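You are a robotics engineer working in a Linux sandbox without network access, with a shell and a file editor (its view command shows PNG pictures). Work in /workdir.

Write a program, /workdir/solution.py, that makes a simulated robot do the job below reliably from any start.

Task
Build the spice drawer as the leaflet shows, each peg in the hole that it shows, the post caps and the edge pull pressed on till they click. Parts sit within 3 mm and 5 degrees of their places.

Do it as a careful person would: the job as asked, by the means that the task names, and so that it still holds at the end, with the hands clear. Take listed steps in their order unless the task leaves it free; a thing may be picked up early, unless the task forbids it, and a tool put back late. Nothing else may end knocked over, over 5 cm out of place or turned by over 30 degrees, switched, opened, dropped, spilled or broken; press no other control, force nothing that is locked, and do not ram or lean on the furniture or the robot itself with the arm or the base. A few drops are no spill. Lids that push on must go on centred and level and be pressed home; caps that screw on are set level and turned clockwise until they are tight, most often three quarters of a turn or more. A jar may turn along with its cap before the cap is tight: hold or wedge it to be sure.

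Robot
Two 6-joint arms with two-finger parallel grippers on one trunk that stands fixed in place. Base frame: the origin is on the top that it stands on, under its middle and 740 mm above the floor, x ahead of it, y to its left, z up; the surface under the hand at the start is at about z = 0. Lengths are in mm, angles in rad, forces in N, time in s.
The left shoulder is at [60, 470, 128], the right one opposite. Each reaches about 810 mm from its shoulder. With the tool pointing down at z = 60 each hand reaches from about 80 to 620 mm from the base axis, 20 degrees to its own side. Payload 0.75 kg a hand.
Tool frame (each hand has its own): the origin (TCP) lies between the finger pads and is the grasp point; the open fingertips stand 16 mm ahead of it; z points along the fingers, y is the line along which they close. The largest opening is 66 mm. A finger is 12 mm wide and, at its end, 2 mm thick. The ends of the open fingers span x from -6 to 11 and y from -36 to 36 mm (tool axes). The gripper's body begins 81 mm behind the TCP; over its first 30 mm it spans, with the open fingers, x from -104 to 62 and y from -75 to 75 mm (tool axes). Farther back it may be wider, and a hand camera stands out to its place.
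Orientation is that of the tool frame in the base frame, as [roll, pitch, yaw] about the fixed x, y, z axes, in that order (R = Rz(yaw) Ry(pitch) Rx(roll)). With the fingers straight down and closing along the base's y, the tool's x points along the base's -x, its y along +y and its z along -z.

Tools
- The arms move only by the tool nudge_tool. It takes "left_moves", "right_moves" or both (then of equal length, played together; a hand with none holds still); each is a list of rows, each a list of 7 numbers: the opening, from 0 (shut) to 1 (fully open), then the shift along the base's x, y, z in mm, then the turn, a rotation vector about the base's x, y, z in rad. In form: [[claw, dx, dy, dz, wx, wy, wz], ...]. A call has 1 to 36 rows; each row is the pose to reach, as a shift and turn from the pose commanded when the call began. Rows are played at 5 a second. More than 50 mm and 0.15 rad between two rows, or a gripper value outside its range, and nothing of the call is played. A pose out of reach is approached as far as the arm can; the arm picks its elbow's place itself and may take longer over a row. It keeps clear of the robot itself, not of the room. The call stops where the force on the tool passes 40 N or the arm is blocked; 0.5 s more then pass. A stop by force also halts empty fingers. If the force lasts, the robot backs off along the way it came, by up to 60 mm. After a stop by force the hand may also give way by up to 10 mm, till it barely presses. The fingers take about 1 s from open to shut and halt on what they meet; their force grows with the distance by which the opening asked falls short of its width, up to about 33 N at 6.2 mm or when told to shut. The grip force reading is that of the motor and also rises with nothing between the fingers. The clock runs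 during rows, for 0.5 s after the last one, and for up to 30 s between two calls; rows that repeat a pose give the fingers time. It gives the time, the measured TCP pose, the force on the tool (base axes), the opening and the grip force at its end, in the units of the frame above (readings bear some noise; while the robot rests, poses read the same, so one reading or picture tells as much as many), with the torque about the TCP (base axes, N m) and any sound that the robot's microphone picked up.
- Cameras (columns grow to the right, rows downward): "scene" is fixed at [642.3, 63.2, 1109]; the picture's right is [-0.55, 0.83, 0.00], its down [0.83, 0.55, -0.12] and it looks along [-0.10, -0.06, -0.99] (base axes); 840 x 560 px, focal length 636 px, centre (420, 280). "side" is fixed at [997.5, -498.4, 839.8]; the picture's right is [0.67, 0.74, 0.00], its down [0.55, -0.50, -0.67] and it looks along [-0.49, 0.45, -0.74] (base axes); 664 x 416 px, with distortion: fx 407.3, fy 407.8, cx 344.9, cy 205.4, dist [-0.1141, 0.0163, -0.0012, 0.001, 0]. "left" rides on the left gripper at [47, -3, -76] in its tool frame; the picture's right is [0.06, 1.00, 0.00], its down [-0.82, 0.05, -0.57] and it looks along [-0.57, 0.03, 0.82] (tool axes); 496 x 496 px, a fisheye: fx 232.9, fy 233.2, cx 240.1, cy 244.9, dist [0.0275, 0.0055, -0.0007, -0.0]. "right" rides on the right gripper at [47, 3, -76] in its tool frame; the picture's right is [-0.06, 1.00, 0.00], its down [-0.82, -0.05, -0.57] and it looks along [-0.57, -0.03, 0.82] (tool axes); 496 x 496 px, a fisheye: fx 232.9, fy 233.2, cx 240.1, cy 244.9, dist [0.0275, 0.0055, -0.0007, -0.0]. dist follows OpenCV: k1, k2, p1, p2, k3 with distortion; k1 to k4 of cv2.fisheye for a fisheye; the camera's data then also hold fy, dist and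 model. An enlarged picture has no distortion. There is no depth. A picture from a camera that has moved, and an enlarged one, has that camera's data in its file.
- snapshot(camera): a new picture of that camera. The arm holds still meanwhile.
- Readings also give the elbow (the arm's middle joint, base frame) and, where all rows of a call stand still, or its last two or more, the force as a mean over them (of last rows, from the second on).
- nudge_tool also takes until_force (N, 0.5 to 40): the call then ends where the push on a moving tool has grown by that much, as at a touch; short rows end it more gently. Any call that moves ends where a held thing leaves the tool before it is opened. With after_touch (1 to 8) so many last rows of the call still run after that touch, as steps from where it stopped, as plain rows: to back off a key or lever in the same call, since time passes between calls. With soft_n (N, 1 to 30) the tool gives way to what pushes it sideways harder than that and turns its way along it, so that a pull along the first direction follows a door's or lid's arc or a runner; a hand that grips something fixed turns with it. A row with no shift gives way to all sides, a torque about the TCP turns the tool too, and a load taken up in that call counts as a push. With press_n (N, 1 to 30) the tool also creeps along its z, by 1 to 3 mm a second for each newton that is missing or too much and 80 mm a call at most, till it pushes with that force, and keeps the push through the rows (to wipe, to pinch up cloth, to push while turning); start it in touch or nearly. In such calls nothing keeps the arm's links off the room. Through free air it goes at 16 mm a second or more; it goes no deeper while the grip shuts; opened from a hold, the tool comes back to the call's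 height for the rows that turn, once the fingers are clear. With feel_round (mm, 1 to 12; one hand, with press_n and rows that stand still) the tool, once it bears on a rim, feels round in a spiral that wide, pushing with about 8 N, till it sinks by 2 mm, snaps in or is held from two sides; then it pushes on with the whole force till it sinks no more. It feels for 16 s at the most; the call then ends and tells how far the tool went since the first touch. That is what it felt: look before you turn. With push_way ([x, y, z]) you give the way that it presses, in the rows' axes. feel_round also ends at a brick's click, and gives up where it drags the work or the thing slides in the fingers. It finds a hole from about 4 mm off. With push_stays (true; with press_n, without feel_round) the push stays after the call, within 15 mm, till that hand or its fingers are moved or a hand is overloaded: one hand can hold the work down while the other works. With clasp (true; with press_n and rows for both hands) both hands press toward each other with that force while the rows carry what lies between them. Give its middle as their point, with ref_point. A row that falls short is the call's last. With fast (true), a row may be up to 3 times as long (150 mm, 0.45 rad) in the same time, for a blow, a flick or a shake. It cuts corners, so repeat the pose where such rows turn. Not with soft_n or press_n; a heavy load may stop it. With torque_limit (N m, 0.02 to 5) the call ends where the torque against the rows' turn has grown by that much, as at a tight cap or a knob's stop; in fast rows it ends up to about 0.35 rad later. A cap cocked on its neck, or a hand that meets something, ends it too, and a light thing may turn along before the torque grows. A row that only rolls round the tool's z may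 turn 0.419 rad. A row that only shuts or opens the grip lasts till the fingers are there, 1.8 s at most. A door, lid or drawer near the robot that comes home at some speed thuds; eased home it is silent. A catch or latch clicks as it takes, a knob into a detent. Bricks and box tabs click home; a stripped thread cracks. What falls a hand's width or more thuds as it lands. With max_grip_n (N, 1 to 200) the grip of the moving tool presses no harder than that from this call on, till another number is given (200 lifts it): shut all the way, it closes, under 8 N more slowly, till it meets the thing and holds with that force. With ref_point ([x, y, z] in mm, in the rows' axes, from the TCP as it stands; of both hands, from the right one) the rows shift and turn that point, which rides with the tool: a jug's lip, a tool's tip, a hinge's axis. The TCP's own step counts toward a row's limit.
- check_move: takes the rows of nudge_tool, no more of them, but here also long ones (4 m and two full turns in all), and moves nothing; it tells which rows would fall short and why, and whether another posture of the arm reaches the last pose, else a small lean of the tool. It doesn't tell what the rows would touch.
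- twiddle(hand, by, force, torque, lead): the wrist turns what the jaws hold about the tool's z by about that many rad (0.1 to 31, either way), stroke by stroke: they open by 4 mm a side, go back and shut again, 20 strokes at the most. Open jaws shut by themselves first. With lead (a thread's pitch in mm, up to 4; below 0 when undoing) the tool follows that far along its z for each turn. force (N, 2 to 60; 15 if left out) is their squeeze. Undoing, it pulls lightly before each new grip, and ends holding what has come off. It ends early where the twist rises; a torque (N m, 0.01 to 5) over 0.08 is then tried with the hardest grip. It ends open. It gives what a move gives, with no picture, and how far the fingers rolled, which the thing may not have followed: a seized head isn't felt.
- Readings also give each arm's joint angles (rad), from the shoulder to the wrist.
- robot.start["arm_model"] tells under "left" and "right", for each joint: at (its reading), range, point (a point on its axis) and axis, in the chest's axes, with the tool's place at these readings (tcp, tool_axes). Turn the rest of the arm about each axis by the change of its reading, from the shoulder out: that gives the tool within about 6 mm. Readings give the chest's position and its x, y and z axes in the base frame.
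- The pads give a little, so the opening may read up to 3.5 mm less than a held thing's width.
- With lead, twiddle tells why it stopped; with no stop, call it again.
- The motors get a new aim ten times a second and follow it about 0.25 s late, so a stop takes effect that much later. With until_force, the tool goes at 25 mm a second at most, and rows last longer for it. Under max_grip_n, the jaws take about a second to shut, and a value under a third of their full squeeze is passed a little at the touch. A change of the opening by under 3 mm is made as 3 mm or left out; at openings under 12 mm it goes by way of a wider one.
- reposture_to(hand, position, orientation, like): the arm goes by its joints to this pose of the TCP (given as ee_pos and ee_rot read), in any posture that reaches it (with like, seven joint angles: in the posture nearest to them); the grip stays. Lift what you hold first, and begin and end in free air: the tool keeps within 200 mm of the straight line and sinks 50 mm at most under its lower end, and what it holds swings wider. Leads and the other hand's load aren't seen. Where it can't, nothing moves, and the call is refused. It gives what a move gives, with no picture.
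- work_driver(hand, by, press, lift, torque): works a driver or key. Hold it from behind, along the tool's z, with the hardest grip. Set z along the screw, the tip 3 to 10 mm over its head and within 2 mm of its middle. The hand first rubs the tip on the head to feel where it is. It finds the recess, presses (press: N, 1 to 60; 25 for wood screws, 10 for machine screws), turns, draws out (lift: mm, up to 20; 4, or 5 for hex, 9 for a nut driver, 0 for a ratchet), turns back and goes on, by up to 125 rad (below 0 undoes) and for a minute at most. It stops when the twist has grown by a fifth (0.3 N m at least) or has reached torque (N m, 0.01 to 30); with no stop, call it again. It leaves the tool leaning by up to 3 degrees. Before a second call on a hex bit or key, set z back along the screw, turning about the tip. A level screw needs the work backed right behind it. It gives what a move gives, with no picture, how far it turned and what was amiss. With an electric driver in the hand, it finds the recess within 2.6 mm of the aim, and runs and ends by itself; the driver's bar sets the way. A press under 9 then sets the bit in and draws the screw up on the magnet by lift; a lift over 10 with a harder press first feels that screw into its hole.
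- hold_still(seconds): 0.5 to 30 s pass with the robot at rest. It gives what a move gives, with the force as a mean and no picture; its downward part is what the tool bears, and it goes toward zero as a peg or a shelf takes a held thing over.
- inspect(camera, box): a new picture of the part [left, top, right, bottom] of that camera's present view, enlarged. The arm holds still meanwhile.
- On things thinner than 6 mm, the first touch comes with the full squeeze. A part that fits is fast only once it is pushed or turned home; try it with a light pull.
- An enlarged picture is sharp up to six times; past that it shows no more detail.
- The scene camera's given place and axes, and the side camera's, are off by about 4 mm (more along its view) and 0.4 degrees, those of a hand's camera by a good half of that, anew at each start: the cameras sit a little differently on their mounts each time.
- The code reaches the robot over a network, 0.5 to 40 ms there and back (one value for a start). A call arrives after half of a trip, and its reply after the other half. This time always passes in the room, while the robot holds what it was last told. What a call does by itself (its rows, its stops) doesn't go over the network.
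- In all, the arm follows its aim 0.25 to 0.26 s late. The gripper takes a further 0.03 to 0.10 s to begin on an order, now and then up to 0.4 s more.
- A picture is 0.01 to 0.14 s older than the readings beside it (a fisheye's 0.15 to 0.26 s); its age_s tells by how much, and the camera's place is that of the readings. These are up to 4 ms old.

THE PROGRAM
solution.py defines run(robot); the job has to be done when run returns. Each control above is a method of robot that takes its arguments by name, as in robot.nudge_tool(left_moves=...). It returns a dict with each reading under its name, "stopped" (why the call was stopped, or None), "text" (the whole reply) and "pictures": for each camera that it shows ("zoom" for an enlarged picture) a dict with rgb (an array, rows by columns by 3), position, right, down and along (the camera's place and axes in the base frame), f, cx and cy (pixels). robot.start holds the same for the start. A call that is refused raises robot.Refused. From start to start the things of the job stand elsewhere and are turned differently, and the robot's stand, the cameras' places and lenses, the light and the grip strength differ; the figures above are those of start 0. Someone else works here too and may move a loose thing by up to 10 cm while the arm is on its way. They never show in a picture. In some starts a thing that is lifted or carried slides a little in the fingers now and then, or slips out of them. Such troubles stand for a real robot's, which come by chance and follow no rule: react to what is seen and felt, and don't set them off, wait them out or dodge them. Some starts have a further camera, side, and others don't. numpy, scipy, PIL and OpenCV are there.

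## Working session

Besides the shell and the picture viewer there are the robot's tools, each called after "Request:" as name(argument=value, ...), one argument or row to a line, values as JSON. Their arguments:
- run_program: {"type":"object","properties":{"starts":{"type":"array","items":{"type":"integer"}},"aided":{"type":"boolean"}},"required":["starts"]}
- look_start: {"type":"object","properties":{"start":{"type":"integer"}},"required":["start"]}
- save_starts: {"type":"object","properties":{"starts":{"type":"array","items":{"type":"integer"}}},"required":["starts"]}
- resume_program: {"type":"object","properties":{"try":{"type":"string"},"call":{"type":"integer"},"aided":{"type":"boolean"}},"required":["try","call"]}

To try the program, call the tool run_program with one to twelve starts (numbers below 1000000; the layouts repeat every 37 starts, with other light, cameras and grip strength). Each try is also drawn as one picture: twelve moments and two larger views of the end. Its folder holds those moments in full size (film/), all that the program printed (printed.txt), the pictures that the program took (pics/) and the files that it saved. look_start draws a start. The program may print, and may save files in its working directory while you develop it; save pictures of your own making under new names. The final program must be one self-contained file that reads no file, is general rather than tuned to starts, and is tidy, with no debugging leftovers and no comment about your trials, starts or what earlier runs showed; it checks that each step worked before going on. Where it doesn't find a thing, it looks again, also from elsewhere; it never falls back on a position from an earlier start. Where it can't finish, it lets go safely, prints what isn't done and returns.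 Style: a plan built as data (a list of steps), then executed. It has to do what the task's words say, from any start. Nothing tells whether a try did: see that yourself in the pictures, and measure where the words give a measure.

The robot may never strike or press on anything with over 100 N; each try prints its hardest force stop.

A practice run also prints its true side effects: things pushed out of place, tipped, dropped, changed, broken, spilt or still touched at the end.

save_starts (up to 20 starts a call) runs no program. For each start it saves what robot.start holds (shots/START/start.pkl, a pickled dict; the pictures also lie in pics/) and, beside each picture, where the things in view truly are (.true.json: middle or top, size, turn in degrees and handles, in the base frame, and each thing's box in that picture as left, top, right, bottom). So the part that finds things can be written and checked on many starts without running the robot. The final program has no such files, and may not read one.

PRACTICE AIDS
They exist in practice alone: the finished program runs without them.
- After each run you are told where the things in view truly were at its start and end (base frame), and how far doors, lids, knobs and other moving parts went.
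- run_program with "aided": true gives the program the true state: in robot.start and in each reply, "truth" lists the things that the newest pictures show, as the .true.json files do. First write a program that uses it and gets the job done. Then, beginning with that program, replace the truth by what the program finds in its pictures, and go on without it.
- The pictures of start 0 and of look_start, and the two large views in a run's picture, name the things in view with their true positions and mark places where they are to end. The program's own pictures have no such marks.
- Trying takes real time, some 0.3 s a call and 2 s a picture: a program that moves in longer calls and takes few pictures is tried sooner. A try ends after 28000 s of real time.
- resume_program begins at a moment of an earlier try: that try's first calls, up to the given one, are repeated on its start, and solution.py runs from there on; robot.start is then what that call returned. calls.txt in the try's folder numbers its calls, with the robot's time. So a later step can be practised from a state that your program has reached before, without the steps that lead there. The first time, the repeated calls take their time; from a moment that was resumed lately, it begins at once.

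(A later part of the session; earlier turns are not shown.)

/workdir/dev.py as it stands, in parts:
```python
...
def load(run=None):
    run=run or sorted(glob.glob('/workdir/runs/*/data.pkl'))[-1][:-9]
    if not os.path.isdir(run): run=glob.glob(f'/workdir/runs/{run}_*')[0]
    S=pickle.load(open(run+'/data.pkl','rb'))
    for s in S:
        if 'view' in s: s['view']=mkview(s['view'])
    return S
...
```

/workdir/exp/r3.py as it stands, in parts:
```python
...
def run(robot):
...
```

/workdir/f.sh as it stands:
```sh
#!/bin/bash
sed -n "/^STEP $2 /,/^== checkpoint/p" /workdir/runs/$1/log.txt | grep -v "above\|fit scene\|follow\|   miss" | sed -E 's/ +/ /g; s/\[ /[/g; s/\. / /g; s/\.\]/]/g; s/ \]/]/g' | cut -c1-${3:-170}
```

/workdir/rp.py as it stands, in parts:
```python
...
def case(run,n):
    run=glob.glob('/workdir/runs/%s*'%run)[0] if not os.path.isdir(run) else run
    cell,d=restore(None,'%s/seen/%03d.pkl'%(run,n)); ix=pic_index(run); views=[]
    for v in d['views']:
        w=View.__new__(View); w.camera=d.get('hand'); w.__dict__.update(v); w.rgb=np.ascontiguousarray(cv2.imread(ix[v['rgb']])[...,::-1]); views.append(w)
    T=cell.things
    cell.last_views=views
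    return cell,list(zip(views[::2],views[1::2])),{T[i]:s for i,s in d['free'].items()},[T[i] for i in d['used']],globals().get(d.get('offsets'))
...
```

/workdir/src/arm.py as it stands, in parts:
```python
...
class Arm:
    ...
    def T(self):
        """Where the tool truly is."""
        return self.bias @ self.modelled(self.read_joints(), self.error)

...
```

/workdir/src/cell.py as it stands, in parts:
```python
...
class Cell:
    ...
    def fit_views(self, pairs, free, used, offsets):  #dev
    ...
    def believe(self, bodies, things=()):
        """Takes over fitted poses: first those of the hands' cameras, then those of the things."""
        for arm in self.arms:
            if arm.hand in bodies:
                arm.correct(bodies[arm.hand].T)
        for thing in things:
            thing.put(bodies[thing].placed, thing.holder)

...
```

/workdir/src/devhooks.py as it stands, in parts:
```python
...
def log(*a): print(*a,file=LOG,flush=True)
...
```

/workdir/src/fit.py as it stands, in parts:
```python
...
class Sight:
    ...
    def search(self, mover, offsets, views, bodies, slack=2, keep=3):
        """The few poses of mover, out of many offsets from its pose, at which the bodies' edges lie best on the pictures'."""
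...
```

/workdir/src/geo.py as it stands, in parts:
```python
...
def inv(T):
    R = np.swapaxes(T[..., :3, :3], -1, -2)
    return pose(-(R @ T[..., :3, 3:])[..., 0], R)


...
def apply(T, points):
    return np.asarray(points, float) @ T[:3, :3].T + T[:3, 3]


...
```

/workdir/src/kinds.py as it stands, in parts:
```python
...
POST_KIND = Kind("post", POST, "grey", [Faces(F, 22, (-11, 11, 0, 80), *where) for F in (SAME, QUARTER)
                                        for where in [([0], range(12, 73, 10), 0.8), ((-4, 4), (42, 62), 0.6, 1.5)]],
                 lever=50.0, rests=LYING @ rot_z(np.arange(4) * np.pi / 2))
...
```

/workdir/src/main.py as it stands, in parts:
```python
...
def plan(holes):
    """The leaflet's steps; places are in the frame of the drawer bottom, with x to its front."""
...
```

```bash
cd /workdir && cat > sc.py <<'EOF'
import re,glob,sys,collections,numpy as np
for f in sorted(glob.glob('runs/%s*/log.txt'%sys.argv[1])):
    step=0; out=[]; low=collections.Counter(); n=0
    for l in open(f):
        m=re.match(r'STEP (\d+)',l)
        if m: step=int(m.group(1))
        if ' above ' in l and step>8:
            s=re.findall(r'post (\d\.\d\d)/(\d+)',l)
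            if s: out.append('%d:'%step+','.join('%s/%s'%(a[2:],b) for a,b in sorted(s)[:2]))
        if ' hand ' in l and step>9:
            n+=1
            for a,b in re.findall(r'post (\d\.\d\d)/(\d+)',l):
                if int(b)>100 and float(a)<0.3: low[step]+=1
    print(f[9:16],' '.join(out[:3]+out[-3:]),'| low',dict(low),n)
EOF
./py sc.py 041; grep -n "def likeness" -A14 src/*.py; grep -n "def offset_grid" -A8 src/*.py; grep -n "def paint" -A10 src/*.py
```

```text
start65 9:86/124,86/170 9:85/98,92/141 9:85/128,85/130 12:84/128,85/155 18:81/124,81/127 22:75/54,84/54 | low {} 133
start66 9:83/165,87/117 12:82/118,84/153 21:76/45,87/28 12:82/118,84/153 21:76/45,87/28 22:82/45,83/51 | low {} 147
start67  | low {} 0
start68 9:83/153,86/102 9:76/98,86/111 9:80/98,89/111 9:80/98,89/111 18:84/104,84/79 22:84/23,87/44 | low {} 124
start69 9:88/96,89/136 9:86/69,89/126 9:88/109,90/158 18:83/85,87/82 18:84/85,87/82 22:82/31,91/36 | low {} 129
start70  | low {} 0
start71  | low {} 0
start72 12:84/109,87/91 12:40/91,85/109 18:44/65,84/86 18:39/68,83/86 18:45/67,82/86 18:42/67,82/85 | low {12: 5, 18: 1} 153
start73 9:87/101,87/113 9:85/142,89/89 9:86/133,88/85 9:86/133,87/85 14:85/100,87/97 22:78/21,81/34 | low {} 132
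start74 9:83/98,86/138 9:89/122,89/69 9:84/103,90/143 14:83/106,84/78 21:76/42,87/39 22:86/41,89/21 | low {} 131
start75 9:85/120,88/56 9:88/120,90/56 9:86/120,88/59 12:86/55,87/102 12:86/55,87/102 12:87/102,87/55 | low {} 24
start76 9:86/126,87/81 9:82/122,87/122 9:80/135,88/181 11:77/135,89/181 11:77/135,89/181 11:78/134,89/181 | low {} 26
src/find.py:5:def likeness(tint, colour):
src/find.py-6-    """How much each pixel, with its tint taken against that of the drawer bottom, looks like a colour."""
src/find.py-7-    red, blue, light = tint[..., 0], tint[..., 1], tint[..., 2]
src/find.py-8-    shade = np.minimum(light, 0)
src/find.py-9-    if colour == "green":
src/find.py-10-        return ramp(-red, 0.3, 0.5)
src/find.py-11-    if colour == "oak":
src/find.py-12-        return ramp(red + 0.09 * shade, 0.02, 0.07) * ramp(light, -1.3, -0.9)
src/find.py-13-    if colour in ("yellow", "brass"):
src/find.py-14-        return ramp(0.13 * shade - blue, *((0.08, 0.16) if colour == "yellow" else (0.25, 0.4)))
src/find.py-15-    plain = ramp(blue - red, 0.15, 0.3) * ramp(red, -0.4, -0.3)
src/find.py-16-    return plain if colour == "black" else plain * ramp(light, -1.3, -0.9)
src/find.py-17-
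src/find.py-18-
src/find.py-19-def wood_tint(view, camera, board):
src/fit.py:211:def offset_grid(*axes):
src/fit.py-212-    """All offsets on a grid; each axis is 0 or (reach, step), in mm for the first three and degrees for the rest."""
src/fit.py-213-    ticks = [np.zeros(1) if a == 0 else np.arange(-np.ceil(a[0] / a[1]), np.ceil(a[0] / a[1]) + 0.5) * a[1] for a in axes]
src/fit.py-214-    return np.stack(np.meshgrid(*ticks), -1).reshape(-1, 6) * [1, 1, 1, DEG, DEG, DEG]
src/find.py:25:def paint(canvas, view, camera, shape, T, origin=(0, 0), value=1):
src/find.py-26-    for hull in shape.hulls:
src/find.py-27-        X = apply(inv(camera) @ T, hull)
src/find.py-28-        if X[:, 2].min() > 1:
src/find.py-29-            uv = np.clip(view.project(X) - origin, -2e4, 2e4)
src/find.py-30-            cv2.fillConvexPoly(canvas, np.round(cv2.convexHull(uv.astype(np.float32)) * 16).astype(np.int32), value, shift=4)
src/find.py-31-    return canvas
src/find.py-32-
src/find.py-33-
src/find.py-34-def without_long_patches(view, camera, like, most):
src/find.py-35-    """Leaves out the patches that reach farther than most across the table, such as tape on the floor."""
```

```bash
cd /workdir && cat > sc2.py <<'EOF'
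import re,glob,sys,collections,numpy as np
D=collections.defaultdict(list)
for f in sorted(glob.glob('runs/0[34]*/log.txt')):
    s=open(f).read()
    m=re.search(r'^STEP 22 .*',s,re.S|re.M)
    if not m: continue
    for l in m.group(0).split('\n'):
        if ' above ' in l:
            for k,a,b in re.findall(r'([a-z]+) (\d\.\d\d)/(\d+)',l): D[k].append((float(a),int(b)))
for k,v in D.items(): print(k,len(v),sorted(v)[:8],np.median([a for a,b in v]))
EOF
./py sc2.py; cat src/fit.py | sed -n 60,214p
```

```text
back 6 [(0.79, 246), (0.86, 293), (0.88, 295), (0.88, 324), (0.92, 291), (0.92, 337)] 0.88
ribbed 6 [(0.72, 238), (0.78, 213), (0.82, 236), (0.85, 271), (0.88, 243), (0.91, 260)] 0.835
plain 6 [(0.94, 186), (0.96, 208), (0.97, 229), (0.97, 232), (0.98, 203), (0.99, 213)] 0.97
long 6 [(0.76, 244), (0.8, 261), (0.84, 275), (0.88, 304), (0.92, 223), (0.92, 250)] 0.86
short 12 [(0.89, 141), (0.9, 142), (0.91, 143), (0.91, 163), (0.92, 164), (0.93, 118), (0.93, 141), (0.93, 168)] 0.93
cap 24 [(0.61, 101), (0.61, 113), (0.61, 117), (0.63, 124), (0.64, 113), (0.64, 138), (0.65, 112), (0.65, 116)] 0.69
post 24 [(0.75, 54), (0.78, 21), (0.81, 34), (0.82, 31), (0.82, 45), (0.83, 51), (0.84, 23), (0.84, 32)] 0.875
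edge 6 [(0.79, 293), (0.8, 248), (0.82, 284), (0.83, 284), (0.86, 316), (0.86, 326)] 0.825
peg 24 [(0.73, 64), (0.73, 84), (0.74, 70), (0.75, 72), (0.75, 83), (0.75, 83), (0.75, 85), (0.76, 72)] 0.785
oak 6 [(0.86, 165), (0.86, 192), (0.89, 176), (0.91, 148), (0.92, 217), (0.95, 194)] 0.9
        t /= np.maximum(norm(t)[:, None], 1e-9)
        return X, uv, np.c_[-t[:, 1], t[:, 0]]

    @staticmethod
    def steps(view, uv, n, reach):
        """For each point the three clearest steps in colour across its edge: offsets in pixels and strengths."""
        s = np.arange(-reach - 2, reach + 2.1, 0.5 if reach < 5 else 1.0)
        t = np.c_[n[:, 1], -n[:, 0]]
        spots = uv[:, None, None] + s[None, :, None, None] * n[:, None, None] + np.array([-2, 0, 2])[None, None, :, None] * t[:, None, None]
        profile = sample(view.smooth(0.9), spots).mean(2)
        k = int(round(1 / (s[1] - s[0])))
        g = np.linalg.norm(profile[:, 2 * k:] - profile[:, :-2 * k], axis=2)
        a, b, c = g[:, :-2], g[:, 1:-1], g[:, 2:]
        peak = np.where((b > a) & (b >= c), b, 0)
        place = s[k + 1:-k - 1] + (s[1] - s[0]) * 0.5 * (a - c) / np.minimum(a - 2 * b + c, -1e-9) * (peak > 0)
        best = np.argsort(-peak, 1)[:, :3]
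        return np.take_along_axis(place, best, 1), np.take_along_axis(peak, best, 1)

    def matches(self, reach):
        """For each used body in each view: its edge points, their pixels and normals, and the steps near them."""
        for body, view in itertools.product([b for b in self.bodies if b.used], self.views):
            P, D = self.outline(body, view)
            if len(P):
                _, uv, n = self.normals(body, view, P, D)
                yield (body, view, P, uv, n) + self.steps(view, uv, n, reach)

    def refine(self, reaches=(10, 6, 3, 2), starts=None):
        """Moves the free poses till the edges lie on the steps in the pictures; gives the share that does."""
        free = self.free
        starts = starts or [b.T.copy() for b in free]
        slot = {b: slice(6 * i, 6 * i + 6) for i, b in enumerate(free)}
        prior = np.concatenate([1 / b.sigma ** 2 for b in free])
        for reach in reaches:
            matches = list(self.matches(reach))
            for width in (0.6 * reach, 0.45 * reach, 0.35 * reach):
                H = np.diag(prior)
                g = -prior * np.concatenate([b.offset(s) for b, s in zip(free, starts)])
                for body, view, P, uv, n, place, strength in matches:
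                    X = apply(self.in_camera(body, view), P)
                    now = view.project(X)
                    miss = place - ((now - uv) * n).sum(1)[:, None]
                    like = ramp(strength, FAINT, CLEAR) * (1 + np.minimum(strength, 0.3)) / (1 + (miss / width) ** 2) ** 2
                    pick = like.argmax(1)[:, None]
                    w, r = np.take_along_axis(like, pick, 1)[:, 0], np.take_along_axis(miss, pick, 1)[:, 0]
                    G = np.stack([((view.project(X + 0.05 * e) - now) * n).sum(1) / 0.05 for e in np.eye(3)], 1)
                    w /= (PIXEL_NOISE ** 2 + (SHAPE_NOISE * norm(G)) ** 2) * (3 + len(P) / INDEPENDENT_EDGES)
                    J = np.zeros((len(P), len(prior)))
                    for mover, sign in ((body, 1), (body.carrier, 1), (self.views[view], -1)):
                        if mover in slot:
                            F = self.in_camera(mover, view) @ mover.pivot
                            A = sign * G @ F[:3, :3]
                            J[:, slot[mover]] += np.c_[A, np.cross(apply(inv(F), X), A)]
                    H += (J.T * w) @ J
                    g += (J.T * w) @ r
                step = np.linalg.solve(H, g)
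                for b in free:
                    b.T = b.moved(step[slot[b]])
        for b in free:
            b.spread = np.linalg.inv(H)[slot[b], slot[b]]
        return self.rate()

    def rate(self):
        """Gives each body the share of its edge points that lie on a step, and returns that share over all.
        Cameras that show a fair number of points count alike."""
        tally = np.zeros((len(self.bodies), len(self.cameras), 2))
        for body, view, P, _, _, place, strength in self.matches(3):
            hits = (ramp(strength, FAINT, CLEAR) * np.exp(-(place / 1.5) ** 2)).max(1)
            tally[self.bodies.index(body), self.cameras.index(self.views[view])] += hits.sum(), len(P)

        def share(hits, counts):
            return (hits / np.maximum(counts, 100)).sum() / max(np.minimum(counts / 100, 1).sum(), 1e-9)

        for body, (hits, counts) in zip(self.bodies, tally.transpose(0, 2, 1)):
            body.score, body.count = share(hits, counts), counts.sum()
        return share(*tally.sum(0).T)

    def search(self, mover, offsets, views, bodies, slack=2, keep=3):
        """The few poses of mover, out of many offsets from its pose, at which the bodies' edges lie best on the pictures'."""
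        score, flows = np.zeros(len(offsets)), []
        for view in views:
            X, _, n = map(np.vstack, zip(*[self.normals(body, view, *self.outline(body, view, 6.0)) for body in bodies]))
            if len(X) < 8:
                continue
            some = np.linspace(0, len(X) - 1, min(len(X), 260)).astype(int)
            bins, maps = np.round(np.arctan2(n[some, 1], n[some, 0]) / (np.pi / 8)).astype(int) % 8, edge_maps(view, slack)
            F = self.in_camera(mover, view) @ mover.pivot
            moves = pose(offsets[:, :3], Rotation.from_rotvec(offsets[:, 3:]).as_matrix())
            moves = F @ (inv(moves) if mover is self.views[view] else moves) @ inv(F)
            pixels = np.concatenate([view.project(X[some] @ M[:, :3, :3].transpose(0, 2, 1) + M[:, None, :3, 3]).round().astype(np.int32)
                                     for M in np.array_split(moves, 1 + len(moves) // 1500)])
            value = maps[bins, np.clip(pixels[..., 1], 0, view.height - 1), np.clip(pixels[..., 0], 0, view.width - 1)]
            score += np.where(view.inside(pixels), value, 0.15).sum(1)
            flows.append(pixels[:, ::10])
        if not flows:
            return []
        score *= 1 - 0.08 * ((offsets / np.maximum(np.abs(offsets).max(0), 1e-9)) ** 2).max(1)
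        found, flows = [], np.concatenate(flows, 1)
        for i in np.argsort(-score)[:300]:
            if len(found) < keep and all(np.abs(flows[i] - flows[j]).max() > 3 * slack + 2 for j in found):
                found.append(i)
        return [mover.moved(offsets[i]) for i in found]

    def best_of(self, mover, poses, reaches=(8, 4, 2)):
        """Refines from each of the poses for mover and keeps the likeliest outcome; gives its share of edges on steps."""
        free = self.free
        starts, best = [b.T.copy() for b in free], None
        for T in poses or [mover.T]:
            for b, s in zip(free, starts):
                b.T = s.copy()
            mover.T = T.copy()
            merit = self.refine(reaches, starts) - 0.02 * sum(np.log1p((b.offset(s) / b.sigma) ** 2).sum() for b, s in zip(free, starts))
            if best is None or merit > best[0]:
                best = merit, [(b.T, b.spread) for b in free]
        for b, (T, spread) in zip(free, best[1]):
            b.T, b.spread = T, spread
        return self.rate()

    def only(self, mover, bodies, poses):
        """As best_of, but freeing the mover alone and going by these bodies alone; its own pose is tried too."""
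        everything = self.cameras + self.bodies
        before = [(b.sigma, b.used) for b in everything]
        for b in everything:
            b.sigma, b.used = b.sigma if b is mover else None, b in bodies
        share = self.best_of(mover, poses + [mover.T], (6, 3, 2))
        for b, state in zip(everything, before):
            b.sigma, b.used = state
        return share


FAINT, CLEAR, PIXEL_NOISE, SHAPE_NOISE, INDEPENDENT_EDGES = 0.02, 0.07, 0.5, 0.12, 10


def edge_maps(view, slack):
    """For eight directions, how clear an edge facing that way is within slack pixels of each pixel."""
    key = ("edges", slack)
    if key not in view.cache:
        image = view.smooth(1.1)
        gx, gy = cv2.Sobel(image, cv2.CV_32F, 1, 0, ksize=1), cv2.Sobel(image, cv2.CV_32F, 0, 1, ksize=1)
        xx, xy, yy = (gx * gx).sum(2), (gx * gy).sum(2), (gy * gy).sum(2)
        disc = cv2.getStructuringElement(cv2.MORPH_ELLIPSE, (2 * slack + 1, 2 * slack + 1))
        maps = []
        for a in np.arange(8) * np.pi / 8:
            c, s = np.float32(np.cos(a)), np.float32(np.sin(a))
            across = np.sqrt(np.maximum(c * c * xx + 2 * c * s * xy + s * s * yy, 0))
            along = np.sqrt(np.maximum(s * s * xx - 2 * c * s * xy + c * c * yy, 0))
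            clear = np.clip((across - 2 * along - FAINT) / (1.5 * CLEAR), 0, 1)
            maps.append(cv2.GaussianBlur(cv2.dilate(clear, disc), (0, 0), 0.4 * slack + 0.3))
        view.cache[key] = np.array(maps)
    return view.cache[key]


def offset_grid(*axes):
    """All offsets on a grid; each axis is 0 or (reach, step), in mm for the first three and degrees for the rest."""
    ticks = [np.zeros(1) if a == 0 else np.arange(-np.ceil(a[0] / a[1]), np.ceil(a[0] / a[1]) + 0.5) * a[1] for a in axes]
    return np.stack(np.meshgrid(*ticks), -1).reshape(-1, 6) * [1, 1, 1, DEG, DEG, DEG]
```

```bash
cd /workdir && ./f.sh 041_start72 12 150 | grep -v "^ #" | head -75; cat why.py
```

```text
STEP 12 the oak front panel at (108, 0) on the drawer bottom
 route 4.9 [287.7 -280 7.7] [('r', array([-23.6, 0 , 60.8]), 'h0 p0.26 r0'), ('l', array([46 , 0 , 56.6]), 'h180 p0.92 r1')]
 marks oak front panel [6.1 -9.2]
 closed r 15.5 off [-0.6 0.7 -1.1 -0.3 -0.2 0.1] F 29.5
 closed l 15.5 off [0.2 -0.3 -1.3 -0.1 -0.3 0.2] F 30.2
 watch 3.6 [-196.7 -50.2 88.7] y [-1 -0.2 -0]
 look [0.2 -5.5 123.8] tilt [-1.5 -1.2 0.5] F [-1.1 0.2 -0.7] call 1006
 lined [-2.6 -0.6 84.4] tilt [-0.2 1.3 -0.3] F [0.5 -0.9 0.8] call 1008
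 look [-2.6 -0.4 84.8] tilt [0.3 1.1 -0.3] F [0.5 -0.9 0.8] call 1012
 lined [-1.9 0.2 82.1] tilt [-0.3 0.9 0.2] F [-0.3 -1 0.2] call 1014
 felt [-5 0.9 76.8] tilt [-0 3.8 0] F [1.7 -0.1 1.5] call 1015
 look [-2.3 1.3 80.4] tilt [-0 1.1 -0.2] F [1.7 -0.1 1.5] call 1019
 lined [-2.6 -0.4 84] tilt [0.1 0.9 0.1] F [0.2 -0.5 -1.1] call 1021
 look [-2.2 -1 84.8] tilt [0 0.1 0.1] F [0.2 -0.5 -1.1] call 1025
 lined [-2.6 0.6 81.6] tilt [0.3 1.1 -0.2] F [0.8 0.4 0] call 1027
 lined [-3 0.2 84.3] tilt [-0.2 1.1 -0] F [-0.1 -1.6 -0.4] call 1029
 lined [-1.2 0.7 81.5] tilt [-0.1 1 0.1] F [0.1 0.3 0] call 1031
 felt [-3.7 -0.2 77.9] tilt [0.1 3.4 0] F [-0.3 -0.6 1.3] call 1032
 lined [-2.2 -0.6 83.9] tilt [0.1 1.1 -0.1] F [1.2 -1.5 -0.3] call 1034
 look [-0 -0.6 87.6] tilt [-0 -1.4 0.1] F [1.2 -1.5 -0.3] call 1038
 lined [-1.5 1.3 81] tilt [0.1 0.6 0.2] F [1.7 -0.8 -0.3] call 1040
 lined [-3.1 0.8 83.9] tilt [-0.1 1 0.1] F [0.4 -0.3 0.8] call 1042
 lined [-1.4 1.2 85.2] tilt [-0 0.9 -0.1] F [0.2 0.1 -0.2] call 1044
 felt [-4.2 0.2 76.9] tilt [0 3.8 -0.3] F [0.6 -0.3 1.3] call 1045
 look [-1.9 0.2 80] tilt [0 1.3 -0.4] F [0.6 -0.3 1.3] call 1049
 lined [-2.4 -0.7 82.4] tilt [0.1 1 -0.1] F [-0.2 -0.1 0.1] call 1051
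 look [-2.1 -0.7 83.2] tilt [0.1 0.5 -0.1] F [-0.2 -0.1 0.1] call 1055
 felt [-2.5 -1.2 74.8] tilt [-0.1 3.4 0.1] F [0.8 -0.6 -0.7] call 1056
 look [-2.5 -1.6 75.2] tilt [-0.1 3.2 -0.1] F [0.8 -0.6 -0.7] call 1060
 lined [1.9 -0.1 86.2] tilt [0.1 2.9 -0.2] F [-1.6 0.3 -0.2] call 1063
 held back -0.4
 look [1.7 0 86.6] tilt [-0.2 3.1 -0.4] F [-1.6 0.3 -0.2] call 1067
 lined [4.3 -4 80.4] tilt [-0.1 2.5 0.6] F [1.6 0.9 -0.7] call 1069
 lined [4.2 -2.2 83.1] tilt [-0.2 2.3 0.2] F [2.1 0.3 0.2] call 1071
 lined [2.2 -0.1 86.6] tilt [-0.1 3 -0.1] F [-0.9 2.2 0.5] call 1073
 felt [1 -0.3 78.1] tilt [-0 0.7 0.1] F [-1.1 2.6 1.4] call 1074
 lined [2.1 0.3 79.8] tilt [0 2.2 -0] F [0.4 1.3 0.6] call 1076
 held back 0.0
 look [1.7 2.3 81.6] tilt [-0.1 2.8 -0.7] F [0.4 1.3 0.6] call 1080
 lined [3.2 -0.8 82.1] tilt [0.1 2.3 -0] F [2.3 0.8 -0.9] call 1082
 lined [2.1 -1.2 85.2] tilt [-0.3 2.7 0.1] F [3 -0.4 0] call 1084
 lined [4.3 -0.7 83.7] tilt [0.1 2.6 0.1] F [3.2 0.3 -0.2] call 1086
 felt [2.3 -2.1 72.4] tilt [0.1 0 0.5] F [-0.7 2.2 0.3] call 1087
 held back -0.3
 look [2.4 -2 71.1] tilt [-0.1 -0.1 0.1] F [-0.7 2.2 0.3] call 1091
 held back 0.0
 look [0.3 -1 71.2] tilt [0 -0.4 0.4] F [3.4 1 0.9] call 1096
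 lower [-0.1 -1 50.8] tilt [-0.2 -0.1 0.2] F [5.3 0.9 -0.1] call 1097
 lower [0.1 -1.3 31.2] tilt [-0.1 0.1 0.2] F [2.5 0.8 1.1] call 1098
 lower [-1.5 -2.1 20.9] tilt [-0.4 1 0.3] F [1.6 1.4 7.7] call 1099
SNAG the oak front panel didn't go home call 1099
 held back 0.4
 look [-0.4 -1.7 23.2] tilt [-1.2 0.5 0.1] F [-1.7 0.9 1.7] call 1104
TROUBLE the oak front panel didn't go home call 1105
 marks cap [-0 -8.2]
 watch 3.1 [137.4 -78.1 67.7] y [-0.9 0.1 -0.4]
 route 7.2 [387.9 -97.7 138.8] [('l', array([45.2, -0.4, 50.9]), 'h-179 p1.12 r1'), ('r', array([-26 , -0 , 53.5]), 'h180 p0.00 r0'), ('l', array([46 
 closed r 15.5 off [-0.1 0.5 -0.5 -0.1 -0.2 0] F 30.5
 closed l 15.5 off [0.4 -0.3 0.4 0 -0.1 0.1] F 30.0
 watch 2.9 [-163.3 -41.2 34.7] y [-1 -0.2 -0]
 look [0.9 -5.6 121.4] tilt [-1.3 0.3 0.6] F [-3.9 1 0.7] call 1182
 lined [-3.2 -1.8 84.2] tilt [-0.6 1.1 -0.2] F [0.7 -0.3 -0.3] call 1184
 look [-3 -1.5 85.3] tilt [-0.3 0.8 -0.2] F [0.7 -0.3 -0.3] call 1188
 lined [-1.9 -0.2 81.8] tilt [0.1 1 0.2] F [-1.1 1 0.4] call 1190
 felt [-5.3 1.3 75.9] tilt [-0.1 3.6 0] F [5 -3 0.4] call 1191
 look [-2.1 0.5 79.9] tilt [-0.1 0.5 -0.2] F [5 -3 0.4] call 1195
 lined [-2.8 1.9 82.1] tilt [0.1 0.8 -0.1] F [-1.2 0.2 -0.3] call 1197
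 look [-2.9 2.1 82.4] tilt [0.2 0.8 0.1] F [-1.2 0.2 -0.3] call 1201
 lined [-3.9 -0.4 83.6] tilt [0.2 1.4 0.3] F [-0.9 -0.5 0.3] call 1203
 lined [-1.4 0.9 83] tilt [-0.1 0.6 -0.4] F [-0.8 -0.3 0.7] call 1205
 lined [-1.2 0.1 82.8] tilt [0.2 0.9 0.2] F [-1.2 0.6 0.3] call 1207
 felt [-5.1 0.7 75.1] tilt [0.1 3.8 -0.1] F [2.8 -1.7 3] call 1208
 look [-1.2 1 80.1] tilt [-0 0 -0.1] F [2.8 -1.7 3] call 1212
 lined [-2.8 0.4 84.8] tilt [-0.3 1.2 -0.2] F [0.9 -0.2 0.4] call 1214
 look [-2.6 0.2 85.3] tilt [-0.4 1 -0.3] F [0.9 -0.2 0.4] call 1218
"""why.py RUN N STEP: clearance of the holding hand at the step's release pose"""
from rp import *
run=sys.argv[1]; k=int(sys.argv[2])
for n in sys.argv[3:]:
    cell,d=restore(None,'runs/%s/seen/%03d.pkl'%(run,int(n))); holes=pickle.load(open('runs/%s/cp_00.pkl'%run,'rb'))['extra']['holes']
    step=[s for s in plan(holes) if isinstance(s,Step)]; step=step[k-1 if k<9 else k-2]; arm=next(a for a in cell.arms if a.load)
    print(n,step,'costs',step.costs(cell,arm),'slid',vec(arm.load.local@arm.grasp))
    for G in step.kind.turns[:4]@inv(arm.load.local):
        T=cell.board.T@step.release@G; print('  reach %.1f'%reach_cost(arm,T,step.rise),arm.posture(T)*10)
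        for t in cell.things:
            if t is arm.load: continue
            B=t.kind.shape.blocks.at(t.T,t.kind.margin)
            r=[Blocks.of(finger_boxes(arm.load_width+9,arm.load_width)).at(T).clearance(B),Blocks.of(HAND_BODY).at(T).clearance(B),link_blocks(arm.shoulder,arm.posture(T)).clearance(B,20.)-10]
            if min(r)<6: print('    ',t.kind.name,t.local[:3,3],np.array(r))
```

```bash
cd /workdir && cat rp.py && ./f.sh 041_start66 12 150 | grep  "felt\|SNAG\|lower" | head -30;  ./f.sh 041_start73 12 150 | grep -A2 "felt" | cut -c1-100 | grep -v lined| head -40
```

```text
"""offline replay of from_hand dumps"""
import os,sys,glob,hashlib,pickle,json
os.environ['DEVLOG']='/tmp/devlog.txt'; os.environ['DEVPIC']='/tmp/seen'
for _f in 'geo cam shapes fit find kinds plan arm cell survey carry work main devhooks'.split():
    exec(compile(open(f'/workdir/src/{_f}.py').read(),f'/workdir/src/{_f}.py','exec'))
np.set_printoptions(precision=1, suppress=True, linewidth=200)
def pic_index(run):
    f=run+'/index.pkl'
    if not os.path.exists(f):
        pickle.dump({hashlib.md5(np.ascontiguousarray(cv2.imread(p)[...,::-1]).tobytes()).hexdigest():p for p in glob.glob(run+'/pics/*.png')},open(f,'wb'))
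    return pickle.load(open(f,'rb'))
def case(run,n):
    run=glob.glob('/workdir/runs/%s*'%run)[0] if not os.path.isdir(run) else run
    cell,d=restore(None,'%s/seen/%03d.pkl'%(run,n)); ix=pic_index(run); views=[]
    for v in d['views']:
        w=View.__new__(View); w.camera=d.get('hand'); w.__dict__.update(v); w.rgb=np.ascontiguousarray(cv2.imread(ix[v['rgb']])[...,::-1]); views.append(w)
    T=cell.things
    cell.last_views=views
    return cell,list(zip(views[::2],views[1::2])),{T[i]:s for i,s in d['free'].items()},[T[i] for i in d['used']],globals().get(d.get('offsets'))
def cases(run): return sorted(int(os.path.basename(p)[:3]) for p in glob.glob('/workdir/runs/%s*/seen/*.pkl'%run))
def residuals(sight,body,view,reach=4):
    """edge points (body frame), outward-signed misses in mm, ok mask"""
    P,D=sight.outline(body,view,3); X,uv,n=sight.normals(body,view,P,D); pl,st=sight.steps(view,uv,n,reach)
    G=np.stack([((view.project(X+0.05*e)-uv)*n).sum(1)/0.05 for e in np.eye(3)],1)@sight.in_camera(body,view)[:3,:3]
    return P,D,G,pl,st
 felt [4.8 0.6 78.2] tilt [0.1 -3.7 0.2] F [5.9 2.9 0.8] call 1111
 felt [2.2 -0 79.3] tilt [-0.5 -3.4 -0.3] F [5.8 2.6 -1.7] call 1122
 felt [4 -0.5 78.6] tilt [-0.4 -3.6 0.1] F [6.6 3 0] call 1131
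 felt [4 0.9 77.7] tilt [-0.3 -3.8 0] F [6.5 1.4 -1] call 1140
 felt [3.3 -0.9 79.1] tilt [-0.2 -3.5 0.1] F [6.2 1.9 -0.7] call 1149
 felt [3.7 1.3 79.7] tilt [-0.6 -3.3 -0] F [4.6 2.3 0] call 1160
 felt [2.5 -1.6 74.6] tilt [-0.1 -3.3 0.2] F [6.4 2.8 -3.1] call 1169
 felt [-2.5 -1 73.6] tilt [-0.1 -0.3 0.2] F [-5.3 -1.6 -2.1] call 1187
 lower [-1.2 -1.1 48.4] tilt [0.2 0.2 0] F [0.1 0.4 0] call 1197
 lower [-0.7 -1.6 28.3] tilt [0 0.2 0.2] F [1.2 0.7 0.2] call 1198
 lower [2.1 -3.2 21.1] tilt [-1.2 -0.5 0.6] F [-0.7 -1.8 14.3] call 1199
SNAG the oak front panel didn't go home call 1199
 felt [2.1 -0.4 79.6] tilt [-0.2 -3.3 -0.2] F [4.6 2 0.2] call 1278
 felt [3.3 -0.4 78.3] tilt [-0.3 -3.6 -0] F [6.4 2.5 0.5] call 1289
 felt [2 -1.6 75.1] tilt [-0 -3.3 0.1] F [5.9 2.1 -0.4] call 1302
 felt [-1.3 -0.4 79] tilt [-0.2 -0.6 -0] F [-4.8 -2.1 0.2] call 1320
 felt [-2.4 -0.8 79.5] tilt [-0.2 -0.8 0.1] F [-5.6 -2.1 -0.2] call 1331
 felt [-2.3 -0.6 75.8] tilt [-0.1 -0.3 0] F [-5.5 -2.5 -0.3] call 1338
 lower [-0.8 -0.3 47.8] tilt [0 0 0] F [1.1 0.2 0] call 1348
 lower [-0.8 -0.2 30.3] tilt [-0.3 -0 -0] F [0.9 0.2 -0.4] call 1349
 lower [-0.3 -0.4 9.5] tilt [-0.2 -0.1 0.1] F [1 0 0.3] call 1350
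 lower [1.5 -1.2 4.7] tilt [-0.8 -0.3 0.3] F [-0.3 -0.4 1.4] call 1351
 felt [4.4 0.6 78.2] tilt [-0.1 -3.8 0.1] F [6.4 3.4 0.8] call 971
 #226 hand r l drawer 0.81/177 oak 0.80/896 [-0 -0.4 -0 0.4 -1.1 -0.1] err[2.5 1.9 0.2] camr [0.2 -0
--
 felt [3.6 1 78.7] tilt [-0.2 -3.6 0.5] F [5.8 3.9 1.1] call 980
 #227 hand r l drawer 0.81/176 oak 0.82/900 [-0.2 -0.3 0.2 0.6 -1 -0.1] err[3.4 2.1 0.4] camr [0.1 0
--
 felt [4 -0.5 78] tilt [-0.2 -3.5 -0.1] F [5.7 4 0.8] call 989
 #228 hand r l drawer 0.82/175 oak 0.83/898 [-0.1 -0.3 0.1 0.5 -1.2 -0.2] err[2.4 2.5 0.1] camr [0.1
--
 felt [3.4 1.7 78.3] tilt [-0.1 -3.7 0.3] F [6.1 3.6 1.1] call 998
 #229 hand r l drawer 0.81/175 oak 0.82/889 [0.2 -0.4 0.1 0.3 -0.7 -0.2] err[2.5 2.2 0.4] camr [-0.5
--
 felt [1.3 -1.3 73.7] tilt [0.2 -3.1 -0.1] F [5.6 3.6 -1.4] call 1005
 #230 hand r l drawer 0.81/174 oak 0.82/883 [-0 -0.3 -0.1 0.5 -0.1 -0.2] err[2.8 2.5 -0.5] camr [0.3
 look [1.3 -1.7 73.5] tilt [0 -3 -0.1] F [5.6 3.6 -1.4] call 1009
--
 felt [-1 -0.5 79.2] tilt [0.2 -0.6 0] F [-3 -2.4 -0.8] call 1021
 #232 hand r l drawer 0.79/204 oak 0.75/1022 [-0.1 -0.1 -0.2 0.9 1.1 0] err[2.7 2.5 0] camr [-0.3 -0
--
 felt [-2 -0.9 79.2] tilt [-0 -0.9 -0.2] F [-4.3 -3.6 -0.2] call 1032
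 #233 hand r l drawer 0.81/205 oak 0.75/1025 [0.1 -0.1 0.1 1 0.1 0.1] err[3.6 2.6 -0.2] camr [0 -0.5
--
 felt [-3.6 -1 75.3] tilt [0.3 -0.6 -0.2] F [-4.2 -2.7 -2.9] call 1041
 #234 hand r l drawer 0.77/213 oak 0.72/1024 [0.1 -0.1 0.1 1 0 0.2] err[3.1 1.8 -0.8] camr [0.1 -0.4
 held back -0.3
```

```bash
cd /workdir && grep -h "seat oak\|seat back" runs/04*/log.txt runs/03[5-9]*/log.txt | cut -c1-100 | sort | head -40; sed -n '/^BOTTOM\b/,$p' src/shapes.py | head -70; cat > lean.py <<'EOF'
from rp import *
import re
def work(run,step):
    s=open('runs/%s/log.txt'%run).read(); t=re.search(r'^STEP %d .*?(?=^STEP|\Z)'%step,s,re.S|re.M)
    if not t: return
    L=t.group(0).split('\n'); last=None
    holes=pickle.load(open('runs/%s/cp_00.pkl'%run,'rb'))['extra']['holes']; st=plan(holes)[step]
    for i,l in enumerate(L):
        m=re.match(r'  #(\d+) hand . . ',l)
        if m: last=int(m.group(1))
        if l.startswith('   felt'):
            cell,pairs,free,used,offs=case('runs/'+run,last)
            posts=[t for t in cell.things if t.kind is POST_KIND and abs(apply(inv(st.place),t.local[:3,3])[1])<5]
            posts.sort(key=lambda t:apply(inv(st.place),t.local[:3,3])[0])
            for p in posts: free[p]=(0.1,0.1,0.1,1.5,1.5,0.5)
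            sight,bodies=cell.sight(cell.last_views,free,used,(2.5,2.5,2.5,1,1,1))
            b=cell.fit_views(pairs,{k:v for k,v in free.items() if k not in posts},used,offs); cell.believe(b,[k for k in free if k not in posts])
            b=cell.fit_views(pairs,free,used,None)
            out=[]
            for p in posts:
                d=(apply(b[p].T,(0,0,80))-apply(p.T,(0,0,80)))@(cell.board.T@st.place)[:3,:3]
                out.append('%s %.2f/%d'%(d[:2],b[p].score,b[p].count))
            print(run[-2:],step,l[3:28],*out,flush=True)
for a in sys.argv[1:]:
    r,s=a.split(':'); work('041_start'+r,int(s))
EOF
./py lean.py 72:12 66:12 73:12
```

```text
  seat back panel 0.70/658 [ 0.5  0.3 -0.3  0.6  0.3  0.2]
  seat back panel 0.75/743 [-1.1  0.1 -0.9 -0.   0.2  0. ]
  seat back panel 0.77/754 [-0.9 -0.3 -0.8  0.2  0.2  0. ]
  seat back panel 0.78/724 [ 0.1  0.  -0.9  0.5 -0.1  0.2]
  seat back panel 0.79/769 [-0.8  0.6  0.5  0.3 -0.2  0. ]
  seat back panel 0.80/835 [-0.1  0.6  0.8  0.8 -0.1 -0. ]
  seat back panel 0.81/802 [ 0.3  0.3  0.4  0.7 -0.2  0. ]
  seat back panel 0.82/700 [-0.4 -0.  -0.4  0.1  0.1  0.1]
  seat back panel 0.84/746 [-0.8 -0.5 -0.8 -0.5  0.1  0. ]
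  seat back panel 0.84/764 [-0.7 -0.1 -0.5  0.   0.2  0.2]
  seat back panel 0.84/777 [-0.9 -0.1 -0.5 -0.4  0.   0.1]
  seat back panel 0.84/856 [-0.   0.6  0.4  0.7 -0.   0. ]
  seat back panel 0.86/638 [ 0.1 -0.4 -0.1 -0.  -0.   0. ]
  seat back panel 0.86/739 [-0.8 -0.3 -0.8 -0.5  0.2  0.1]
  seat back panel 0.86/760 [-0.3 -0.2 -0.8 -0.1  0.1 -0. ]
  seat back panel 0.87/378 [-0.2  0.1 -1.5  0.8 -0.4  0.1]
  seat back panel 0.87/748 [ 0.1  1.1  0.3  0.7 -0.1  0.1]
  seat back panel 0.87/790 [0.  0.4 0.1 0.7 0.  0.2]
  seat back panel 0.87/819 [ 0.2  0.2  0.7  0.5 -0.3  0.1]
  seat back panel 0.95/307 [-0.  -0.  -3.6 -1.8  0.3  0.3]
  seat oak front panel 0.80/722 [-0.3 -0.6 -0.8 -1.1 -0.2  0.1]
  seat oak front panel 0.81/646 [ 0.6 -0.4 -0.5 -0.5 -0.3  0. ]
  seat oak front panel 0.81/652 [ 0.6  0.  -0.4 -0.6 -0.1  0.2]
  seat oak front panel 0.81/695 [ 0.3 -0.2 -0.2 -0.  -0.  -0.1]
  seat oak front panel 0.81/788 [ 0.3 -0.3 -0.4 -0.8 -0.2  0.1]
  seat oak front panel 0.82/671 [-0.2 -0.3 -0.3 -0.2  0.1 -0. ]
  seat oak front panel 0.82/708 [ 0.2  0.1 -0.3 -0.6 -0.   0.1]
  seat oak front panel 0.83/422 [-0.3 -0.1 -0.6  0.4  0.3 -0.5]
  seat oak front panel 0.83/616 [ 1.9 -0.1 -0.6 -0.7  0.2  0.2]
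  seat oak front panel 0.83/674 [ 0.1 -0.8 -0.1 -0.4 -0.2 -0.1]
  seat oak front panel 0.83/802 [-0.3 -0.4 -0.1 -0.2  0.1  0. ]
  seat oak front panel 0.84/605 [-0.3 -0.1 -0.4  0.1 -0.  -0.1]
  seat oak front panel 0.84/662 [ 1.4 -0.7 -0.1 -0.5 -0.1  0. ]
  seat oak front panel 0.84/674 [ 0.3  0.2 -0.4 -0.1 -0.1 -0.1]
  seat oak front panel 0.85/631 [ 1.  -0.2 -0.2 -0.7 -0.   0.2]
  seat oak front panel 0.85/658 [ 0.8 -0.2 -0.2 -0.3  0.1 -0.1]
  seat oak front panel 0.85/703 [-1.2  0.2 -0.2 -0.  -0.   0. ]
  seat oak front panel 0.85/772 [ 0.2 -0.1 -0.5 -0.2 -0.1  0. ]
  seat oak front panel 0.86/335 [-0.4  0.1 -1.3  0.1 -0.1  0.2]
  seat oak front panel 0.87/549 [-0.9 -0.2 -0.4 -0.2 -0.2 -0.1]
BOTTOM = Shape([box(-120, 120, -140, 140, -14.8, 0)], round_holes=[(x, y, 0, 4.75) for x, y in HOLES],
               square_holes=[(x, y, 0, 6.3) for x, y in SOCKETS])
TRAY = Shape([box(-135, 135, -110, 110, -14, 0)], round_holes=[(-30, y, 0, 4.75) for y in TRAY_ROW],
             square_holes=[(-100, y, 0, 6.3) for y in TRAY_ROW])
RACK = Shape([box(-175, 125, -110, 110, -9, 0)] + [box(x + s * half, x + s * (half + 8), y - 19.6, y + 19.6, 0, 19.6)
                                                    for x, half in RACK_SLOTS for y in (-75, 75) for s in (-1, 1)])
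LEAFLET = Shape([box(-3, 0, -210, 210, 0, 300)], spacing=2.0)
PEG = Shape(rods=[(8.9, 0, 53.3), (7.35, 53.3, 55), (4.45, -11.2, 0)], spacing=0.5)
POST = Shape([box(-5, 11, -11, 5, 0, 80), box(-11, -5, -11, -3.5, 0, 80), box(-11, -3.5, 3.5, 11, 0, 80), box(3.5, 11, 5, 11, 0, 80),
              square(5.7, -13.7, 0)], spacing=0.5)
CAP = Shape([square(14.25, 0.03, 4), square(14.25, -8.1, -0.03)], rounding=(1.0, 0.4), spacing=0.5)
CAP_HOLLOW = Lines([[apply(rot_z(k * np.pi / 2), (x, 11.5, -8.15)) for x in (-10, 10)] for k in range(4)])
PULL = Shape([box(x0, x1, -40, 40, z0, z1) for x0, x1, z0, z1 in [(-11.2, 11.17, 0.03, 2.6), (11.23, 29.4, 0.03, 2.6), (-11.2, -8.5, -9.8, -0.03),
                                                                  (8.5, 11.2, -9.8, -0.03), (27, 29.4, -6, -0.03)]], rounding=0.5, spacing=0.5)
FRONT = Shape([box(-116.5, 116.5, -8, 8, 0, NOTCH_HEIGHT), box(-116.5, -41, -8, 8, NOTCH_HEIGHT, 70), box(41, 116.5, -8, 8, NOTCH_HEIGHT, 70),
               box(-122.5, 122.5, -3, 3, 0, 65)] + rib_pairs([0], 8))
BACK, RIBBED, PLAIN = panel(245, 70, [0]), panel(205, 70, [-35, 35]), panel(205, 70)
LONG, SHORT = panel(204, 54, [-37.5, 32.5]), panel(121, 54)
72 12 felt [-5.   0.9 76.8] til [ 0.3 -0.4] 0.71/222 [-0.1  0.3] 0.72/203
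72 12 felt [-3.7 -0.2 77.9] til [ 0.5 -0. ] 0.72/215 [-0.1  0.1] 0.73/210
72 12 felt [-4.2  0.2 76.9] til [ 0.5 -0.2] 0.71/208 [ 0.1 -0.3] 0.75/215
72 12 felt [-2.5 -1.2 74.8] til [ 0.5 -0.2] 0.71/215 [-0.1 -0. ] 0.75/202
72 12 felt [ 1.  -0.3 78.1] til [ 0.4 -0.1] 0.72/218 [1.7 0.7] 0.74/175
72 12 felt [ 2.3 -2.1 72.4] til [ 0.2 -0.3] 0.71/211 [1.7 0.7] 0.73/170
72 12 felt [-5.3  1.3 75.9] til [-0.6 -0.2] 0.79/260 [ 1.1 -0.2] 0.77/224
72 12 felt [-5.1  0.7 75.1] til [-0.4 -0.4] 0.78/262 [ 1.3 -0.3] 0.79/222
72 12 felt [-4.6  0.6 75.6] til [-0.1  0.3] 0.83/284 [ 1.5 -0.7] 0.82/245
72 12 felt [-2.9 -0.4 74.7] til [-0.3 -0.2] 0.84/287 [ 1.4 -0.3] 0.79/245
72 12 felt [ 2.6 -0.9 73.7] til [-0.3 -0.4] 0.83/286 [2.2 0.4] 0.85/213
72 12 felt [-2.1  1.  70.4] til [0.4 0.2] 0.71/216 [-1.3 -0.7] 0.25/190
72 12 felt [ 3.2 -1.9 71.5] til [ 0.4 -0.5] 0.72/220 [-1.8 -0.5] 0.34/163
66 12 felt [ 4.8  0.6 78.2] til [-0.5 -0.6] 0.95/219 [ 0.1 -1. ] 0.87/268
66 12 felt [ 2.2 -0.  79.3] til [-0.4 -0.6] 0.94/217 [0.4 0. ] 0.90/248
66 12 felt [ 4.  -0.5 78.6] til [-0.4 -0.3] 0.90/187 [ 0.2 -0.4] 0.81/227
66 12 felt [ 4.   0.9 77.7] til [-0.3 -0.3] 0.91/187 [ 0.3 -0.8] 0.83/215
66 12 felt [ 3.3 -0.9 79.1] til [-0.5 -0.6] 0.95/225 [ 0.1 -0.5] 0.89/260
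66 12 felt [ 3.7  1.3 79.7] til [-0.4 -0.5] 0.89/183 [-0.3  0.3] 0.83/208
66 12 felt [ 2.5 -1.6 74.6] til [-0.4 -0.5] 0.94/226 [ 0.2 -0.6] 0.89/275
66 12 felt [-2.5 -1.  73.6] til [-2.2  1.3] 0.94/163 [ 0.4 -0.6] 0.84/238
66 12 felt [ 2.1 -0.4 79.6] til [-0.4 -0.6] 0.81/148 [0.2 0.3] 0.82/161
66 12 felt [ 3.3 -0.4 78.3] til [-0.5 -0.7] 0.82/148 [0.1 0.3] 0.82/157
66 12 felt [ 2.  -1.6 75.1] til [-0.4 -0.7] 0.82/148 [0.1 0.4] 0.83/157
66 12 felt [-1.3 -0.4 79. ] til [-1.  -0.4] 0.80/158 [0.1 0.4] 0.81/199
66 12 felt [-2.4 -0.8 79.5] til [-1.6  0.3] 0.84/148 [0.2 0.4] 0.78/192
66 12 felt [-2.3 -0.6 75.8] til [-1.7  0.3] 0.83/146 [0.2 0.9] 0.80/191
73 12 felt [ 4.4  0.6 78.2] til [-0.4 -0.2] 0.92/196 [ 0.3 -0.8] 0.79/223
73 12 felt [ 3.6  1.  78.7] til [-0.4 -0.2] 0.91/196 [ 0.2 -0.7] 0.81/212
73 12 felt [ 4.  -0.5 78. ] til [-0.5 -0.5] 0.91/194 [ 0.2 -0.6] 0.81/209
73 12 felt [ 3.4  1.7 78.3] til [-0.5 -0.6] 0.92/190 [ 0.4 -1. ] 0.81/206
73 12 felt [ 1.3 -1.3 73.7] til [-0.4 -0.5] 0.92/196 [ 0.4 -0.9] 0.82/219
73 12 felt [-1.  -0.5 79.2] til [-1.8  1.4] 0.86/162 [ 0.4 -0.7] 0.80/219
73 12 felt [-2.  -0.9 79.2] til [-0.9  0.5] 0.89/166 [ 0.4 -0.4] 0.81/213
73 12 felt [-3.6 -1.  75.3] til [-1.4  1. ] 0.88/165 [ 0.4 -0.6] 0.78/213
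```

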